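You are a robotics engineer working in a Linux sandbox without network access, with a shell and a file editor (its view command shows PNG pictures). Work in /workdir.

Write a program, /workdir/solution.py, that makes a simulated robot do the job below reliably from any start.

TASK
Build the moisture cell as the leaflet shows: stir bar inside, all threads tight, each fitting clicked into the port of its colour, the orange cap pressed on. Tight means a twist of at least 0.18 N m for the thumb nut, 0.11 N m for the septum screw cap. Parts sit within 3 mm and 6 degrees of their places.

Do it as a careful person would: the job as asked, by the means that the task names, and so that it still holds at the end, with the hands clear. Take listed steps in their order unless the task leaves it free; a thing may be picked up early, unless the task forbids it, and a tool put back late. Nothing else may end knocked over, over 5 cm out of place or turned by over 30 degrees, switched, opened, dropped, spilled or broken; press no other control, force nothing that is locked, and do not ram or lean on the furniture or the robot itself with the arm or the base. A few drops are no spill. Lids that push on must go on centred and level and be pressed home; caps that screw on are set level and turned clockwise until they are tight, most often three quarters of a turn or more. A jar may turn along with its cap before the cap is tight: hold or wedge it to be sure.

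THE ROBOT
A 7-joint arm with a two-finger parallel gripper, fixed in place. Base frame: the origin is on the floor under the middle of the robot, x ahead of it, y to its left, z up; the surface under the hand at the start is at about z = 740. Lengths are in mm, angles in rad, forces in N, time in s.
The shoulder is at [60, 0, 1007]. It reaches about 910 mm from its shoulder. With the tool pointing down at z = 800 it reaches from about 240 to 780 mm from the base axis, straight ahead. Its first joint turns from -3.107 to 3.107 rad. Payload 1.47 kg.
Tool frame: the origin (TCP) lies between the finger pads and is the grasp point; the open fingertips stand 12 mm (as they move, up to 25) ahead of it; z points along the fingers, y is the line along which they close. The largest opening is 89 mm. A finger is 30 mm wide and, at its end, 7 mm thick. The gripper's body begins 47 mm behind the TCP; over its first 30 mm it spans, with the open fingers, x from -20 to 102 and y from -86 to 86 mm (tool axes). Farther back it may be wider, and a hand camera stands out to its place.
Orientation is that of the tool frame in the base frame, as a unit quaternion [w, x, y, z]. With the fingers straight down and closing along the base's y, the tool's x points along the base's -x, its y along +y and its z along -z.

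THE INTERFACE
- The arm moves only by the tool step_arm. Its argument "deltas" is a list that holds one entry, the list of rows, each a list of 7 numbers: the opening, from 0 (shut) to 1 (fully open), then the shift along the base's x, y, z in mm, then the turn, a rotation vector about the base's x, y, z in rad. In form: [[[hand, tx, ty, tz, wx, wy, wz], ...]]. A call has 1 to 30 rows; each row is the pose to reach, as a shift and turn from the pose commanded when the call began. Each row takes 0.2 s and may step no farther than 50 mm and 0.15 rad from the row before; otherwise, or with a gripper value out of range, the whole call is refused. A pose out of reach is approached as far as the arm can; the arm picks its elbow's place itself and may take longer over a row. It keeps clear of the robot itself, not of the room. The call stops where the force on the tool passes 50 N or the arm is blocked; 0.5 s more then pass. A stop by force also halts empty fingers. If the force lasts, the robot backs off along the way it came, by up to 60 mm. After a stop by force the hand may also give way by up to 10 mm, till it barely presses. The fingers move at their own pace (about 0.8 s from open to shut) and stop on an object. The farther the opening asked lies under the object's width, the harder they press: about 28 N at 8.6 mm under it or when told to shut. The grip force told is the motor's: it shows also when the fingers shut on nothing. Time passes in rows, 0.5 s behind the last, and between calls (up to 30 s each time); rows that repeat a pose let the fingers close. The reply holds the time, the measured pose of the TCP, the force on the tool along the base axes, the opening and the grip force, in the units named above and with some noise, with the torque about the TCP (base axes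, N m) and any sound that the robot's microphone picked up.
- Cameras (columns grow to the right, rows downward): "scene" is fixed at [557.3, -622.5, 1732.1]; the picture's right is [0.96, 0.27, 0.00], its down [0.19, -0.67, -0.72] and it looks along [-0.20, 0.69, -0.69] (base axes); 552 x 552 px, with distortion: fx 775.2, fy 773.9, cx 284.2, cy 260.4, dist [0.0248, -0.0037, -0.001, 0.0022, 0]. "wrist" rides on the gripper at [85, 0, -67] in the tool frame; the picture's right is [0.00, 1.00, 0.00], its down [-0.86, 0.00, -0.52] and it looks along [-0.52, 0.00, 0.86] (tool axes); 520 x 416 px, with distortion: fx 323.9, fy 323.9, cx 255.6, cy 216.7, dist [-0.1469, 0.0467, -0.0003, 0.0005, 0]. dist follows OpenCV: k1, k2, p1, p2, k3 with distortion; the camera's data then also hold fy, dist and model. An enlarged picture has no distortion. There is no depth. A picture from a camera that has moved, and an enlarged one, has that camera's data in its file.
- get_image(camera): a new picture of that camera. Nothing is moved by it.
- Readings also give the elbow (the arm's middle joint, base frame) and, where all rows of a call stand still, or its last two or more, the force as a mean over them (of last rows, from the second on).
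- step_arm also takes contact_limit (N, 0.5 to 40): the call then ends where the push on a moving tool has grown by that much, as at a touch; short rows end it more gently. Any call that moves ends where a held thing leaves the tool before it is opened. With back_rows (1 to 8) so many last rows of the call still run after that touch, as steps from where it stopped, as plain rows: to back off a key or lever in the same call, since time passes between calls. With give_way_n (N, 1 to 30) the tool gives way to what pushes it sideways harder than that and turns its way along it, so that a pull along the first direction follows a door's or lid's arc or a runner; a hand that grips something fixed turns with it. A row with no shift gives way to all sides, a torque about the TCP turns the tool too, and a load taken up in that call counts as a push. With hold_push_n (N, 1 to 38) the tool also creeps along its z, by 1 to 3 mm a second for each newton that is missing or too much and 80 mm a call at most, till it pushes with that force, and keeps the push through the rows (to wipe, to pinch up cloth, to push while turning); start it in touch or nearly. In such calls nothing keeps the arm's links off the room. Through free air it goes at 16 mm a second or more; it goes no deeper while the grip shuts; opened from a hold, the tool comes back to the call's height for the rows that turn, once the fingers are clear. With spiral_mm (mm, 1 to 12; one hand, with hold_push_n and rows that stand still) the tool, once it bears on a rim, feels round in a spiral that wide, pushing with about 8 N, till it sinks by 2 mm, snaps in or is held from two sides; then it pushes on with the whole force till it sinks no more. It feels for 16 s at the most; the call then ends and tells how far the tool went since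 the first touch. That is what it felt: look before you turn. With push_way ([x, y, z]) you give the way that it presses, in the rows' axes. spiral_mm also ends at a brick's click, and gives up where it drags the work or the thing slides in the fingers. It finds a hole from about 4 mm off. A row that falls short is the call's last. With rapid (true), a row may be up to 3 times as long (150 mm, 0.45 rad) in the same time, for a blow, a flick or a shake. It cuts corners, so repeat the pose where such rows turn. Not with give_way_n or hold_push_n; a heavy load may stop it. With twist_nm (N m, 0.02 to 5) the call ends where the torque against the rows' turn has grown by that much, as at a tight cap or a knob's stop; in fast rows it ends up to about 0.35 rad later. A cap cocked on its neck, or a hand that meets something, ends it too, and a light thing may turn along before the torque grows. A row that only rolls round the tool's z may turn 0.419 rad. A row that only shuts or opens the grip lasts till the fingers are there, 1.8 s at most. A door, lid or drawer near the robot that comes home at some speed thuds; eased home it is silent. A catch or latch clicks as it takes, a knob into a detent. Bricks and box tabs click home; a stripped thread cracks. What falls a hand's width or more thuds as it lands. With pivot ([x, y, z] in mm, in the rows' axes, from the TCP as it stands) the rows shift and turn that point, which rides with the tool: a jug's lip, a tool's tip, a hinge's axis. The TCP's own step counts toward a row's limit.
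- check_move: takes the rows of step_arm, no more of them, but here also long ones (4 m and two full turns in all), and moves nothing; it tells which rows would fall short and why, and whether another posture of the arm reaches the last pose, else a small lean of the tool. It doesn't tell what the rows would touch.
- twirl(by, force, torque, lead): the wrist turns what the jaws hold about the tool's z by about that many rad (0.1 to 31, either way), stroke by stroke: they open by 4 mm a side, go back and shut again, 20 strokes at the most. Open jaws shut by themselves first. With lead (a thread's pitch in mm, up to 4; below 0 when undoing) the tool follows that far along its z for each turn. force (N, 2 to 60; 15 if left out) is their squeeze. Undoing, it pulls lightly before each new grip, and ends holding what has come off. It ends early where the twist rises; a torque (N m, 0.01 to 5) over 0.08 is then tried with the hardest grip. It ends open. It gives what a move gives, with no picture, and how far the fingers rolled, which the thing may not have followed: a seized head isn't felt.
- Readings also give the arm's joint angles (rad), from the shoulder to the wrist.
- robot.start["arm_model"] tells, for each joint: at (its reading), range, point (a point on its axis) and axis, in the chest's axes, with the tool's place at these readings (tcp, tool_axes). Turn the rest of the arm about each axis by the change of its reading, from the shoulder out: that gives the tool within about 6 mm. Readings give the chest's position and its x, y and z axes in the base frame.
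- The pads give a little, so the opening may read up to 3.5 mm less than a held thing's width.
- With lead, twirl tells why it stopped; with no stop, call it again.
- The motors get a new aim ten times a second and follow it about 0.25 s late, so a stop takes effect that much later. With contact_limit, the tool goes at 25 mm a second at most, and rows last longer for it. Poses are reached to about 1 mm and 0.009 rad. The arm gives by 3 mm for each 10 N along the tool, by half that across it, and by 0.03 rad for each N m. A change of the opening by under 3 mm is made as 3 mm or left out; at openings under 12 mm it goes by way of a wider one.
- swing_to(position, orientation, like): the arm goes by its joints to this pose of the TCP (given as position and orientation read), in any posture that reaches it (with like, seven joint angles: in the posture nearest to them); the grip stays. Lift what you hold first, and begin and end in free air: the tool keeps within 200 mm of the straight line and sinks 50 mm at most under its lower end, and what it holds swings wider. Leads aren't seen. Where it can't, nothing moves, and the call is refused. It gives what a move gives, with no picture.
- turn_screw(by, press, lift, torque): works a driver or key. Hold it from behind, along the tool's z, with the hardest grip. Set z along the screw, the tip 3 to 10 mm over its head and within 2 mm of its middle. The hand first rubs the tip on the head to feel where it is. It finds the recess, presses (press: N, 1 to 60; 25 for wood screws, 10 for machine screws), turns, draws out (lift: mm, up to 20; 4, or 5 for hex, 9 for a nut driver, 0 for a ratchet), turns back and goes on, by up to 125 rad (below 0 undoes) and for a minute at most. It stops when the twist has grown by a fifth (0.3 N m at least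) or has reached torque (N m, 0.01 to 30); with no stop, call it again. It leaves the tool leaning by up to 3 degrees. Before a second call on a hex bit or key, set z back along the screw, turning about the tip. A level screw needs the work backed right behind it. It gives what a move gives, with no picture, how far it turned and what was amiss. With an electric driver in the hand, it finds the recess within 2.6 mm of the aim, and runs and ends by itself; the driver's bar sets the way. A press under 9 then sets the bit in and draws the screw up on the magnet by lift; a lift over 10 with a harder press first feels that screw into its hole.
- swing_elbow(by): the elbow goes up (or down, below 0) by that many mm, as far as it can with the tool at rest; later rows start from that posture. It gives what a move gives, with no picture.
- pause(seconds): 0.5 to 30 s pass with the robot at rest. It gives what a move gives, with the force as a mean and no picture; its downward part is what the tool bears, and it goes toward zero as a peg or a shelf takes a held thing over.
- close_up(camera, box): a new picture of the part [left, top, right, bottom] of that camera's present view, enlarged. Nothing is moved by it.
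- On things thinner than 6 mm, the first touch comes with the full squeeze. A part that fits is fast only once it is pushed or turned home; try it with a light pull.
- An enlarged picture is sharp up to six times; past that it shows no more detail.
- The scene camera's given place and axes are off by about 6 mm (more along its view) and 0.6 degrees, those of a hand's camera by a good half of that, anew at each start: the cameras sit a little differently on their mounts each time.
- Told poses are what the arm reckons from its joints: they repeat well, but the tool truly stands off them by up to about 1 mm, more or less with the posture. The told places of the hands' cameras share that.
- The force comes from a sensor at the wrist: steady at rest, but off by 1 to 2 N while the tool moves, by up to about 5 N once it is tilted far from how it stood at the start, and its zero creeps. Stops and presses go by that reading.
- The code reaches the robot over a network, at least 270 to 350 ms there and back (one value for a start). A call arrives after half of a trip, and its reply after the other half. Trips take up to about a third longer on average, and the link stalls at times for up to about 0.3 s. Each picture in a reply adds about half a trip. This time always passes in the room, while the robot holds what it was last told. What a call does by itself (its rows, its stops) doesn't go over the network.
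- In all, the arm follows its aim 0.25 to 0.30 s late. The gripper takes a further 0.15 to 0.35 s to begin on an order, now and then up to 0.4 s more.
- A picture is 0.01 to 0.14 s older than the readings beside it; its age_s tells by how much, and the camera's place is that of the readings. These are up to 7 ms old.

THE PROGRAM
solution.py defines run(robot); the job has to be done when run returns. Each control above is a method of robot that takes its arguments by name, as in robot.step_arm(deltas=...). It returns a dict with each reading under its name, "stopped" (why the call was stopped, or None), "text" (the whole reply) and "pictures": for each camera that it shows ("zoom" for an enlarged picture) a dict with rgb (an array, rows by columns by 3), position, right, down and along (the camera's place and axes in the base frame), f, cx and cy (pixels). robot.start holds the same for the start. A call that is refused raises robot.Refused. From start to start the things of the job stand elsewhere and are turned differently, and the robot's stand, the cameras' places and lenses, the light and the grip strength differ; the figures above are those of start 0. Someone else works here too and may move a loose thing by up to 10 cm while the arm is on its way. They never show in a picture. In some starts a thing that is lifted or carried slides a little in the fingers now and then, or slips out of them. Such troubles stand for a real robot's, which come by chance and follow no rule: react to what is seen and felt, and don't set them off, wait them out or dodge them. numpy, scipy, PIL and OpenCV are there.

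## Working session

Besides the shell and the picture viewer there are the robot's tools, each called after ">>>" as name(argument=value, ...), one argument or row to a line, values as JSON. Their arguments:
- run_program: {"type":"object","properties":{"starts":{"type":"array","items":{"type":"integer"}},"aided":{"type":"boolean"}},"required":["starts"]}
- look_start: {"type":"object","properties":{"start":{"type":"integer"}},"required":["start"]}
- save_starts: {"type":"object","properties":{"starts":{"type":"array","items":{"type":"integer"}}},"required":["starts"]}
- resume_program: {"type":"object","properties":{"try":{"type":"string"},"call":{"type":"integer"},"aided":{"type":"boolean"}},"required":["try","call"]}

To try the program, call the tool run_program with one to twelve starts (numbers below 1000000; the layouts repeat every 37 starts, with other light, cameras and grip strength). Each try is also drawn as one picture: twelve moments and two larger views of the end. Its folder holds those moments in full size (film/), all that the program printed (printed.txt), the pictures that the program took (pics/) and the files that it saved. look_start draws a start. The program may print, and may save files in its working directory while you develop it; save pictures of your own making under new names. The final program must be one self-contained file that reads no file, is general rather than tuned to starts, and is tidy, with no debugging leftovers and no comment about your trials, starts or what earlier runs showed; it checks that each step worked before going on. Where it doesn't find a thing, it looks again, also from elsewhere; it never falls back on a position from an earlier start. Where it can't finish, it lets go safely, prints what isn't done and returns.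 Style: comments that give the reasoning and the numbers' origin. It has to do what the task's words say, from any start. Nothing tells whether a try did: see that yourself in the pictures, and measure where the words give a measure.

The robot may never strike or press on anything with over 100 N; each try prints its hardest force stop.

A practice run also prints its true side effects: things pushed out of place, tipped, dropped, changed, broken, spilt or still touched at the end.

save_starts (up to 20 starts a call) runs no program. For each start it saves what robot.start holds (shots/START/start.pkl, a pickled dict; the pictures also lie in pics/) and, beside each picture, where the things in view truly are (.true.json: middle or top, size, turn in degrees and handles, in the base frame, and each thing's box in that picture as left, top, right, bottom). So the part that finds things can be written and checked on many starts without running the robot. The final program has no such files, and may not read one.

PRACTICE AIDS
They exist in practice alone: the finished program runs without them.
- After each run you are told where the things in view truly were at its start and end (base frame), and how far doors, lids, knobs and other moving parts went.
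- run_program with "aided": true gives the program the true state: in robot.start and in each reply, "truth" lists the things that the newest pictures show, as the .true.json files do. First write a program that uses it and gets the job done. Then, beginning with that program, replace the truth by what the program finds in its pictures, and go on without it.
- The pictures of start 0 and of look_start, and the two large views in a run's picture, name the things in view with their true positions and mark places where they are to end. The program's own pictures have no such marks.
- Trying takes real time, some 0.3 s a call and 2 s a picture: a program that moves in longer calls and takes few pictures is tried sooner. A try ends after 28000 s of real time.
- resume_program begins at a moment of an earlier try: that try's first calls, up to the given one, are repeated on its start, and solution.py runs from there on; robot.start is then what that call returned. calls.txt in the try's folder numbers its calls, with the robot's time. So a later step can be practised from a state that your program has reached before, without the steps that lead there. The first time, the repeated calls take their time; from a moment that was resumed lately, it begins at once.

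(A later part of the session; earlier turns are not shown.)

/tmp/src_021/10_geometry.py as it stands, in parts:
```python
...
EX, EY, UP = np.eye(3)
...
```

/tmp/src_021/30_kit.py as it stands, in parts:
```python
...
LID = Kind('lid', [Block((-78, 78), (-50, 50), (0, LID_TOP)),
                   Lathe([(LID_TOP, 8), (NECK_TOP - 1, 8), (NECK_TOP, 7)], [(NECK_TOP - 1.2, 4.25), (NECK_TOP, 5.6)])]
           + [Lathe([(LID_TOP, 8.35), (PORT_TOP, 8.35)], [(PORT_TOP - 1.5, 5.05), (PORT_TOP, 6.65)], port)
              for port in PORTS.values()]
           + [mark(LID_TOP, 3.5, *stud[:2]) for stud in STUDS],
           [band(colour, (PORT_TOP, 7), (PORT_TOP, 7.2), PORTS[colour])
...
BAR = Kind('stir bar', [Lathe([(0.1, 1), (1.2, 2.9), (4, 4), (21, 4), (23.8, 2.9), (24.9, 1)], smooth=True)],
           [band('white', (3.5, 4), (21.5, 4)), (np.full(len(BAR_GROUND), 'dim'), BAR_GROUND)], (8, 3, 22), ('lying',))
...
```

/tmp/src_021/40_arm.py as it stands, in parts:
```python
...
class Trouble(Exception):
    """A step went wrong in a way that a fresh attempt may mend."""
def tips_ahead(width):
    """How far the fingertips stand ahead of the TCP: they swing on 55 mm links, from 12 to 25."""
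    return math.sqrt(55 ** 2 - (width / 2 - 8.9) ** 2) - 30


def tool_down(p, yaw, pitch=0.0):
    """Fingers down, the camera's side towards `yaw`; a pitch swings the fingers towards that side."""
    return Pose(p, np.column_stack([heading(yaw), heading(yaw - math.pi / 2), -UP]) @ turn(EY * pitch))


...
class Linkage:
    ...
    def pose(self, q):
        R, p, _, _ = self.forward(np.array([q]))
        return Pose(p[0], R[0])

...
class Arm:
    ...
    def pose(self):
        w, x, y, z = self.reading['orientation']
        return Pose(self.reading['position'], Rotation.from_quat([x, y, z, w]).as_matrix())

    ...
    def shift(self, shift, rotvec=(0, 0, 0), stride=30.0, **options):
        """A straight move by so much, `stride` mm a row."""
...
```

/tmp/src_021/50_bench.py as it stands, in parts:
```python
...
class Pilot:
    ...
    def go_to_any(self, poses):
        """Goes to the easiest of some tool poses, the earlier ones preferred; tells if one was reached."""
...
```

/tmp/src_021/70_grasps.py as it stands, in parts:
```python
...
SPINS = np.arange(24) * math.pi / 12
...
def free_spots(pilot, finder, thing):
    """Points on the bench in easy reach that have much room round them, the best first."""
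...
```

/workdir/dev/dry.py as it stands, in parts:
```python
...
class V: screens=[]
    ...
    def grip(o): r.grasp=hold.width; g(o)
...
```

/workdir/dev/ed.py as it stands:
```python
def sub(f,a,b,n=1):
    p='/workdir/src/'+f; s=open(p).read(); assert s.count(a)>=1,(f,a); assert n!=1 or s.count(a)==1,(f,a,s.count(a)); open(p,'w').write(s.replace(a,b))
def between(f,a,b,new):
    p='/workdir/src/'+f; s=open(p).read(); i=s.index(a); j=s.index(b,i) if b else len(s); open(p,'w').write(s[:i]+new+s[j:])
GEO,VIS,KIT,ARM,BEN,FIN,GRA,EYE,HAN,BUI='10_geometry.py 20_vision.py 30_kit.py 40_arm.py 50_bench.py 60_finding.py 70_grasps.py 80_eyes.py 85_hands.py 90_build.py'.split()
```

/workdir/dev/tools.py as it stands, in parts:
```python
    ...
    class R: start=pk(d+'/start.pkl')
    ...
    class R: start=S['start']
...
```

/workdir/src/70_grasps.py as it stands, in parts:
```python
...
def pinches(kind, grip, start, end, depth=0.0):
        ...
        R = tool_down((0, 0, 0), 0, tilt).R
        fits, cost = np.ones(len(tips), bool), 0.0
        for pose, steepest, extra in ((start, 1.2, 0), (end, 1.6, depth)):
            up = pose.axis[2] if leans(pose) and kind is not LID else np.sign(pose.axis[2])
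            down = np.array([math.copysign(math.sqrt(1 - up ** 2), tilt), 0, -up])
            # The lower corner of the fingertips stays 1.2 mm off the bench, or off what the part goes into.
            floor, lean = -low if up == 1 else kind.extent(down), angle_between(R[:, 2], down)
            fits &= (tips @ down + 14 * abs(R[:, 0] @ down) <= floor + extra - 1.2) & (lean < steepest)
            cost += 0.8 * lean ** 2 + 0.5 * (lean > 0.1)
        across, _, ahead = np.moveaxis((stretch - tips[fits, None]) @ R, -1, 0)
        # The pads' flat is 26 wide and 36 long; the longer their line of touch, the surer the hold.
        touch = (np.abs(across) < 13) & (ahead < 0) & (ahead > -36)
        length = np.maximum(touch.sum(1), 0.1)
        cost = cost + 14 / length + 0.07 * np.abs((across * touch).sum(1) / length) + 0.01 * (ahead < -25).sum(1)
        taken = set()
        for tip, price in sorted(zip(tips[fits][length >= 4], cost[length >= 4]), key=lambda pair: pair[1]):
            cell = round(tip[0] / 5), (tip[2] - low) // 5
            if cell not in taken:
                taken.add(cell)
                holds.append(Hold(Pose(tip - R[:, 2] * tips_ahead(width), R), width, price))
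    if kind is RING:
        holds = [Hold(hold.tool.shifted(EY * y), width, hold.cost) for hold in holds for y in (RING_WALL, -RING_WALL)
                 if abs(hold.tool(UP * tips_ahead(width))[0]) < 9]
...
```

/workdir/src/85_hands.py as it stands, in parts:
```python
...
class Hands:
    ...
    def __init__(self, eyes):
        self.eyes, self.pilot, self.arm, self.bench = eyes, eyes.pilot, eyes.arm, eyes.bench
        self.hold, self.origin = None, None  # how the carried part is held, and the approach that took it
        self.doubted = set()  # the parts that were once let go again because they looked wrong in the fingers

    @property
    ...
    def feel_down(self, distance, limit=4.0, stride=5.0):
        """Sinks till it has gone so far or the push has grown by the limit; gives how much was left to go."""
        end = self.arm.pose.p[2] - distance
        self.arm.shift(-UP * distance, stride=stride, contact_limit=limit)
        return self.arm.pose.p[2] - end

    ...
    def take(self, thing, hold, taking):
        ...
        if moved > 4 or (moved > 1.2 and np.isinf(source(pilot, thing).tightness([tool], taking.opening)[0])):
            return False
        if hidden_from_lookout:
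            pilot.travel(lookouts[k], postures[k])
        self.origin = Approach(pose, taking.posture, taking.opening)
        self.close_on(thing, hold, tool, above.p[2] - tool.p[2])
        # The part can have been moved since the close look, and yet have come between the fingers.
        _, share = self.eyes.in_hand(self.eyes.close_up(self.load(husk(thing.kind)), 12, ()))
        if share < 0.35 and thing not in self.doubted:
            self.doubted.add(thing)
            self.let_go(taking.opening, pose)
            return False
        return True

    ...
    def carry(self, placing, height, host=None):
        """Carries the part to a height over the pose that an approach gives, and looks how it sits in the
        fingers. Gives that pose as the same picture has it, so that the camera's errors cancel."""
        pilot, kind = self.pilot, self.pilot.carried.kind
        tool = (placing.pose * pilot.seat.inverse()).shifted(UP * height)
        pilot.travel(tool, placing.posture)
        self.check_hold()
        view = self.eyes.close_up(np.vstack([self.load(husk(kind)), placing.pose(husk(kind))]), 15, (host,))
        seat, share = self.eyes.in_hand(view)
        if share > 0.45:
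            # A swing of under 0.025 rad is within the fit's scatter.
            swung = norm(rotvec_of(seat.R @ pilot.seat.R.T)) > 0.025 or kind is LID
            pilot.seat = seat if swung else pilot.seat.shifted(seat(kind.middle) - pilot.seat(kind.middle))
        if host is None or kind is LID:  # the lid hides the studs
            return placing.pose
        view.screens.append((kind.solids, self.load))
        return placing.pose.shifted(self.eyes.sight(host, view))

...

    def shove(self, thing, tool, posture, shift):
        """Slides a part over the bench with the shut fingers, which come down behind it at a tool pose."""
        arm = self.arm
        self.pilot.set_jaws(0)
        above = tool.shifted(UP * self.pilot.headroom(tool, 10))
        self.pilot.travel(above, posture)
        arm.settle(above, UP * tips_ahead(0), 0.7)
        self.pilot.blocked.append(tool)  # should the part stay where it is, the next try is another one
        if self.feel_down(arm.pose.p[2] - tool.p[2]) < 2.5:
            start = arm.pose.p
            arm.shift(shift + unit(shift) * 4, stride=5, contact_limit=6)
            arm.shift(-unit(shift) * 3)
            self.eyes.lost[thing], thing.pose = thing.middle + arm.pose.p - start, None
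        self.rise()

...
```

```bash
cd /workdir/dev; cat > /tmp/e1.py <<'E'
from ed import *
sub(GRA,"""            cost += 0.8 * lean ** 2 + 0.5 * (lean > 0.1)
""","""            # With the camera under a level hand, the picture hardly tells how far ahead a port is.
            cost += 0.8 * lean ** 2 + 0.5 * (lean > 0.1) + 1.0 * (R[:, 0] @ down > 0.7)
""")
sub(GRA,"""        # The pads' flat is 26 wide and 36 long; the longer their line of touch, the surer the hold.
""","""        # The pads' flat is 26 wide and 36 long. A hold is the surer, the longer their line of touch is and the
        # farther it keeps from the fingertips.
""")
sub(GRA,"""        cost = cost + 14 / length + 0.07 * np.abs((across * touch).sum(1) / length) + 0.01 * (ahead < -25).sum(1)
""","""        cost = (cost + 14 / length + 0.07 * np.abs((across * touch).sum(1) / length) + 0.01 * (ahead < -25).sum(1)
                + 0.25 * np.maximum(5 + (ahead * touch).sum(1) / length, 0))
""")
sub(HAN,"""        self.doubted = set()  # the parts that were once let go again because they looked wrong in the fingers
""","""        self.plain = False  # whether the carried part showed plainly in the fingers when it was taken
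        self.doubted = set()  # the parts that were once let go again because they looked wrong in the fingers
""")
sub(HAN,"""        if share < 0.35 and thing not in self.doubted:
""","""        self.plain = share > 0.45 and thing.kind is not BAR
        if share < 0.35 and thing not in self.doubted:
""")
sub(HAN,"""        if host is None or kind is LID:  # the lid hides the studs
""","""        elif share < 0.3 and self.plain and pilot.carried not in self.doubted:
            self.doubted.add(pilot.carried)
            self.lay_aside()
            raise Trouble(f'the {kind.name} has swung round in the fingers')
        if host is None or kind is LID:  # the lid hides the studs
""")
sub(HAN,"""    def shove(self, thing, tool, posture, shift):
""","""    def lay_aside(self):
        \"\"\"Lowers a part that hangs in the fingers in some unknown way till it touches the open bench, and lets go.\"\"\"
        arm, thing = self.arm, self.pilot.carried
        reach, tips = 2 * thing.kind.size, tips_ahead(self.hold.width)
        if self.pilot.go_to_any([tool_down(spot + UP * (tips + reach), arm.pose.yaw + spin)
                                 for spot in free_spots(self.pilot, self.eyes.finder, thing) for spin in SPINS[::6]]):
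            self.feel_down(arm.pose.p[2] - tips - self.bench.level - 2, stride=2.5)
            self.eyes.lost[thing] = arm.pose.p
            arm.grip(self.origin.opening)
            self.pilot.carried = None
            arm.shift(UP * (reach + 30), stride=10)

    def shove(self, thing, tool, posture, shift):
""")
E
python /tmp/e1.py; cd ..; cat dev/dry.py | head -80; cat dev/y5a.py dev/y5b.py
```

```text
# dry run of the whole build with a kinematic stand-in for the robot
from tools import *
import copy, traceback
OUT=[]
def note(*a,show=None):
    if a[0] in('TROUBLE','park','drag'): OUT.append(' '.join(map(str,a)))
    if a[0]=='plan' and a[2] and VERB: OUT.append('%s %.1f+%.1f'%(a[1][:3]+a[1][-3:],a[2][0],a[2][1]))
VERB=0
load_src(globals())
cal=pk('cal.pkl')
class Fake:
    class Refused(Exception): pass
    def __init__(s,start):
        s.start=start; s.L=Linkage(start); s.q=np.array(start['joint angles']); s.pose=s.L.pose(s.q); s.w=88.7; s.n=0; s.heard=''
    def reply(s,stopped=None,**k):
        x,y,z,w=Rotation.from_matrix(s.pose.R).as_quat(); s.n+=1; h,s.heard=s.heard,''
        return dict({'position':s.pose.p.tolist(),'orientation':[w,x,y,z],'joint angles':s.q.tolist(),'width':s.w,'wrist_force':[0,0,0],'torque':[0,0,0],'stopped':stopped,'text':h},**k)
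    def step_arm(s,deltas,**o):
        rows=np.array(deltas[0]); assert len(rows)<=30
        d=np.diff(np.vstack([np.zeros(6),rows[:,1:]]),axis=0); assert np.linalg.norm(d[:,:3],axis=1).max()<=50 and np.linalg.norm(d[:,3:],axis=1).max()<=.15
        p0=s.pose
        for r in rows[[len(rows)//2,-1]]:
            want=Pose(p0.p+r[1:4],turn(r[4:])@p0.R); (q,),(c,)=s.L.inverse([want],s.q)
            if c==np.inf:
                e=norm(s.L.pose(q).p-want.p)
                if e>2: OUT.append('SHORT %s by %.0f'%(s.B.to_do[0].thing.kind.name if s.B.to_do else '',e)); want=s.L.pose(q)
            s.q,s.pose=q,want
        w=rows[-1,0]*89
        if s.grasp and w<s.grasp: w=s.grasp
        else: s.grasp=0
        s.w=w
        return s.reply()
    grasp=0
    def swing_to(s,position,orientation,like): s.q=np.array(like); s.pose=s.L.pose(s.q); return s.reply()
    def twirl(s,by,**k): s.w=s.B.hands.hold.width+12; s.grasp=0; return s.reply('torque asked' if by>10 else None,**{'fingers rolled':by})
class V: screens=[]
Eyes.close_up=lambda s,*a:V()
Eyes.inspect=lambda s,t:t.pose
Eyes.in_hand=lambda s,v:(s.pilot.seat,1)
Eyes.sight=lambda s,h,v:np.zeros(3)
Eyes.on_cell=lambda s,t,g,h:g
def _bar(s,g):
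    floor=g.pose(UP*8)
    if not s.pilot.go_to_any([s.arm.viewpoint(floor,250,s.arm.pose.yaw+a,.54) for a in (0,.5,-.5,1,-1)]): OUT.append('nobarview')
    return upright(floor)*Pose(-EX*12.5,turn(EY*math.pi/2))
Eyes.bar_in_glass=_bar
def _push(s,f,p,home):
    if f>30 or s.arm.robot.snap: s.arm.clicked=True
Hands.push=_push
_co=Hands.close_on
def _co2(s,thing,hold,tool,h):
    r=s.arm.robot; g=s.arm.grip
    def grip(o): r.grasp=hold.width; g(o)
    s.arm.grip=grip
    try: _co(s,thing,hold,tool,h)
    finally: s.arm.grip=g
Hands.close_on=_co2
_sh=Hands.shove
def _sh2(s,thing,tool,posture,shift):
    old=thing.pose; _sh(s,thing,tool,posture,shift); thing.pose=old.shifted(shift); s.eyes.lost.pop(thing)
Hands.shove=_sh2
def world(i):
    f=f'/workdir/dev/worlds/{i}.pkl'
    S=pk(f); return S
def dry(i,seed=None):
    S=world(i); r=Fake(S['start']); B=Build(r); r.B=B; r.snap=0; b=B.bench
    def gb():
        B.arm.mount=Pose(*S['mount']); b.level=S['level']; B.eyes.finder.area=S['area']
        for t,p in zip([b.base,b.leaflet]+b.stands+b.parts,S['poses']): t.pose=p and Pose(*p)
        if seed is not None: shuffle(B,np.random.default_rng(seed))
    B.eyes.get_bearings=gb
    OUT.clear(); t=time.time()
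    try: B.build(); B.withdraw(); res='ok'
    except Trouble as e: res='FAIL %s'%e
    except Exception: res=traceback.format_exc()
    print(i,seed,res,r.n,'calls %.0fs'%(time.time()-t),'|','; '.join(OUT),flush=True)
    return B
def shuffle(B,rng):
    b=B.bench; base=b.base.pose; sh=B.arm.linkage.shoulder
    loose=[t for t in b.parts if t.kind.rests[0]!='racked']; old={t:t.pose for t in loose}
# drop test bed: take a part, let it fall, find it, take it again
def fell_report(job,thing,tag):
    b=job.bench; base=b.base.pose
    T=[t for t in DEV['truth'] or [] if NAMES.get(t['name'],t['name'])==thing.kind.name]
    if thing.pose is None: log('## RESULT',tag,thing.kind.name,'NOT FOUND',[(base.local(t['centre']),t['tilt']) for t in T]); return
    t=min(T,key=lambda t:norm(np.array(t['centre'])-thing.middle),default=None)
    log('## RESULT',tag,thing.kind.name,'at',base.local(thing.middle),'tilt %.0f'%math.degrees(math.acos(np.clip(thing.pose.axis[2],-1,1))),'| truth',t and (np.array(t['centre'])-thing.middle,t['tilt']))
def drop(job,thing,rng):
    arm,pilot,b,hands=job.arm,job.pilot,job.bench,job.hands
    pilot.rise(max(pilot.headroom(arm.pose,24),25))
    load=hands.load(thing.kind.middle); way=unit((b.base.pose.p-load)*[1,1,0]); way=turn(UP*rng.uniform(-.8,.8))@way
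    if rng.random()<.55:
        o=min([b.base]+[s for s in b.stands if s.pose],key=lambda o:o.kind.hull.distance(o.pose.local(load[None]))[0]+rng.uniform(0,120))
        own=o.pose.local(load); half=o.kind.hull.half*([.85,1,1] if o is b.base else 1)
        edge=o.pose(np.clip(own,-half,half)); way=unit((edge-load)*[1,1,0]) if norm((edge-load)[:2])>1 else way
        target=edge-way*(45+rng.uniform(-.3,.8)*thing.kind.radius)
        tool=arm.pose.shifted((target-load)*[1,1,0])
    else: tool=arm.pose.shifted(UP*rng.uniform(0,50))
    tool=tool.turned(turn(heading(rng.uniform(0,6.3))*rng.uniform(0,.25)),tool.p)
    tool=tool.shifted(UP*max(pilot.headroom(tool.shifted(way*d),12) for d in (0,30,60,90)))
    try: pilot.travel(tool,arm.posture)
    except Trouble as e: log('## no travel',e)
    p0=hands.load(thing.kind.middle)
    arm.opening=min(89,hands.hold.width+8); arm.shift(way*80,stride=20); arm.grip(arm.opening)
    log('## DROP',thing.kind.name,'from',b.base.pose.local(p0+way*45))
    pilot.carried=None; job.eyes.lost[thing]=p0+way*50
_ff=Finder.find_fallen
def _ff2(self,thing,views,point,radius):
    j=DEV['job']; save_state(j,'f%03d'%DEV['n']); log('## STUDY',DEV['n'],thing.kind.name,j.bench.parts.index(thing),point.tolist(),radius)
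    t=time.time(); _ff(self,thing,views,point,radius); log('## took %.0f'%(time.time()-t))
    if thing.pose: note('overlay',show=(views[-1],thing.kind.solids,thing.pose))
Finder.find_fallen=_ff2
def _build(self):
    self.persist(self.eyes.get_bearings,3)
    rng=np.random.default_rng(int(abs(self.bench.base.pose.p[0])*7+abs(self.bench.base.pose.p[1]))+SALT)
    steps=list(self.to_do)
    for s in steps: s.secures=None
    # hosts that are not on the cell yet are taken to be at their goals for planning
    goals={}
    for s in steps: goals[s]=goals.get(next((o for o in steps if o.thing is s.host),None),self.bench.base.pose)*s.seat
    Step.goal=property(lambda s:goals[s])
    for k in rng.choice(len(steps),NPARTS,replace=False,p=WEIGHTS/WEIGHTS.sum()):
        step=steps[k]; thing=step.thing
        try:
            for n in range(2):
                self.persist(lambda:self.fetch(step),3); log('## TAKEN',thing.kind.name,n)
                drop(self,thing,rng)
                try: self.eyes.find_again(thing)
                finally: fell_report(self,thing,DEV['n'])
                if self.arm.reading['t']>TLIMIT: return
        except Trouble as e: log('## GAVE UP',thing.kind.name,e)
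        if self.arm.reading['t']>TLIMIT: return
Build.build=_build
SALT=0; NPARTS=6; TLIMIT=720
WEIGHTS=np.array([2,1.3,2,1.5,.6,.6,1.2,1,1,1,1,.7,.7,1,.7])Traceback (most recent call last):
  File "/tmp/e1.py", line 1, in <module>
    from ed import *
ModuleNotFoundError: No module named 'ed'
```

```bash
cd /workdir/dev; cp /tmp/e1.py ./_e.py; python _e.py; tail -22 dry.py; ls worlds; (timeout 560 python dry.py -v 0 1 2 3 > /tmp/d1.txt 2>&1 & timeout 560 python dry.py -v 4 5 6 7 > /tmp/d2.txt 2>&1; wait); cat /tmp/d1.txt /tmp/d2.txt
```

```text
        if seed is not None: shuffle(B,np.random.default_rng(seed))
    B.eyes.get_bearings=gb
    OUT.clear(); t=time.time()
    try: B.build(); B.withdraw(); res='ok'
    except Trouble as e: res='FAIL %s'%e
    except Exception: res=traceback.format_exc()
    print(i,seed,res,r.n,'calls %.0fs'%(time.time()-t),'|','; '.join(OUT),flush=True)
    return B
def shuffle(B,rng):
    b=B.bench; base=b.base.pose; sh=B.arm.linkage.shoulder
    loose=[t for t in b.parts if t.kind.rests[0]!='racked']; old={t:t.pose for t in loose}
    for t in loose: t.pose=None
    for t in sorted(loose,key=lambda t:-t.kind.radius):
        rest='lying' if t.kind in (BAR,TUBE,STOPPER) else 'upright'
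        while True:
            p=base([rng.uniform(-420,420),rng.uniform(-165,130),0]); pose=b.resting(t.kind,rest,p,rng.uniform(0,6.3))
            if 300<norm((p-sh)[:2])<735 and B.eyes.finder.inside(p)>t.kind.radius+10 and b.room(pose(husk(t.kind)),0)>14: break
        t.pose=pose
if __name__=='__main__':
    VERB='-v' in sys.argv
    for a in sys.argv[1:]:
        if a!='-v': i,_,s=a.partition(':'); dry(int(i),int(s) if s else None)
0.pkl
1.pkl
10.pkl
11.pkl
12.pkl
13.pkl
2.pkl
3.pkl
4.pkl
5.pkl
6.pkl
7.pkl
8.pkl
9.pkl
Trying again: the seal ring clings to a finger.
0 None ok 307 calls 36s | glaell 0.5+0.0; stibar 1.5+0.0; seaing 3.4+0.0; TROUBLE the seal ring clings to a finger; lidlid 2.4+0.1; thunut 2.4+0.2; thunut 2.4+0.0; septum 2.8+0.0; sepcap 0.9+0.0; dryube 3.2+0.0; siedge 2.0+0.0; oracap 0.7+0.0; dostip 1.1+0.0; eleode 1.1+0.0; park port stopper; porper 3.8+0.9; draube 2.0+0.0
Trying again: the seal ring clings to a finger.
1 None ok 332 calls 44s | park port stopper; glaell 1.6+0.2; stibar 1.5+0.0; seaing 3.4+0.0; TROUBLE the seal ring clings to a finger; lidlid 2.4+0.0; thunut 2.4+0.0; park thumb nut; thunut 2.4+0.0; septum 4.5+0.1; sepcap 0.9+0.0; dryube 3.2+1.5; siedge 2.0+0.0; oracap 0.7+0.0; dostip 1.1+0.0; eleode 1.1+0.0; porper 3.8+0.9; draube 2.0+0.0
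Trying again: the seal ring clings to a finger.
2 None ok 312 calls 50s | glaell 0.5+0.0; stibar 1.9+0.1; seaing 3.4+2.5; TROUBLE the seal ring clings to a finger; lidlid 2.4+0.1; thunut 2.4+0.0; thunut 2.4+0.0; septum 2.8+0.0; sepcap 0.9+0.0; park drying tube; dryube 3.5+0.9; siedge 3.7+0.0; oracap 0.7+0.0; dostip 1.1+0.0; eleode 1.1+0.0; park port stopper; porper 3.8+0.9; draube 2.0+0.0
Trying again: the seal ring clings to a finger.
3 None ok 307 calls 26s | glaell 0.5+0.0; stibar 1.5+0.0; seaing 3.4+0.5; TROUBLE the seal ring clings to a finger; lidlid 2.4+0.0; park thumb nut; thunut 2.4+0.0; thunut 2.4+0.0; septum 2.8+0.0; sepcap 0.9+0.0; dryube 3.5+0.3; siedge 2.0+0.0; oracap 0.7+0.6; dostip 1.1+0.5; eleode 1.1+0.0; porper 3.0+0.4; draube 2.0+0.0
Trying again: the seal ring clings to a finger.
4 None ok 290 calls 29s | glaell 0.5+0.0; stibar 1.5+0.0; seaing 3.4+0.0; TROUBLE the seal ring clings to a finger; lidlid 2.4+0.0; thunut 2.4+0.0; thunut 2.4+0.0; septum 2.8+0.0; sepcap 0.9+0.0; dryube 3.2+0.0; siedge 2.0+0.0; oracap 0.7+0.0; dostip 2.3+0.0; eleode 1.1+0.0; porper 3.0+0.0; draube 2.0+0.2
Trying again: the seal ring clings to a finger.
5 None ok 303 calls 30s | park sieve cartridge; glaell 0.5+0.0; stibar 1.5+0.0; seaing 3.4+0.0; TROUBLE the seal ring clings to a finger; lidlid 2.4+0.0; thunut 2.4+0.0; thunut 2.4+2.3; septum 2.8+0.0; sepcap 0.9+0.0; dryube 3.2+0.0; siedge 5.1+0.6; oracap 0.7+0.0; dostip 1.1+0.0; eleode 1.1+0.0; porper 3.0+2.6; draube 2.0+0.0
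Trying again: the seal ring clings to a finger.
6 None ok 327 calls 34s | glaell 0.5+0.2; stibar 1.5+0.8; seaing 3.4+0.0; TROUBLE the seal ring clings to a finger; lidlid 2.4+0.0; park thumb nut; thunut 2.4+0.0; park thumb nut; thunut 2.4+0.0; septum 5.2+0.0; sepcap 0.9+0.0; dryube 4.4+0.9; siedge 2.0+0.0; oracap 0.7+0.0; dostip 1.1+0.0; eleode 1.1+0.0; porper 3.0+1.4; draube 2.0+0.0
Trying again: the seal ring clings to a finger.
7 None ok 320 calls 51s | glaell 0.5+0.0; stibar 1.5+0.0; seaing 3.4+0.0; TROUBLE the seal ring clings to a finger; lidlid 2.4+0.0; thunut 2.4+0.0; thunut 2.4+0.0; septum 4.5+0.1; park septum screw cap; sepcap 0.9+0.0; park drying tube; dryube 3.5+0.0; siedge 2.0+1.2; oracap 0.7+0.0; dostip 2.3+0.0; eleode 1.1+0.0; porper 3.8+0.1; draube 2.0+0.2
```

```bash
cd /workdir; sed -i 's/^Eyes.on_cell=lambda s,t,g,h:g/Eyes.on_cell=lambda s,t,g,h:g\nHands.clinging=lambda s,t:False/' dev/dry.py; for r in 017 018 019 020 021; do echo $r $(ls -d runs/${r}_* | sed 's/.*start//' | sort -n); done; python dev/build.py hook y1; grep -n "^SKIP\|^RESUME" solution.py; cat dev/build.py; df -h /workdir | tail -1; du -sh runs
```

```text
017 16
018 15
019 15
020 18 19 37 39 40 41 42 43 44 45 46 47
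021 1 12 15 16 18 19 37 40 41 43 44 47
2567 lines
2538:SKIP=(); RESUME=None
import sys, glob
out=''.join(open(f).read() for f in sorted(glob.glob('/workdir/src/*.py')))
for f in sys.argv[1:]: out+='\n\n'+open('/workdir/dev/'+f+'.py').read()
open('/workdir/solution.py','w').write(out)
print(len(out.splitlines()),'lines')
/dev/vda        252G  7.9G   74G  10% /
6.4G	runs
```

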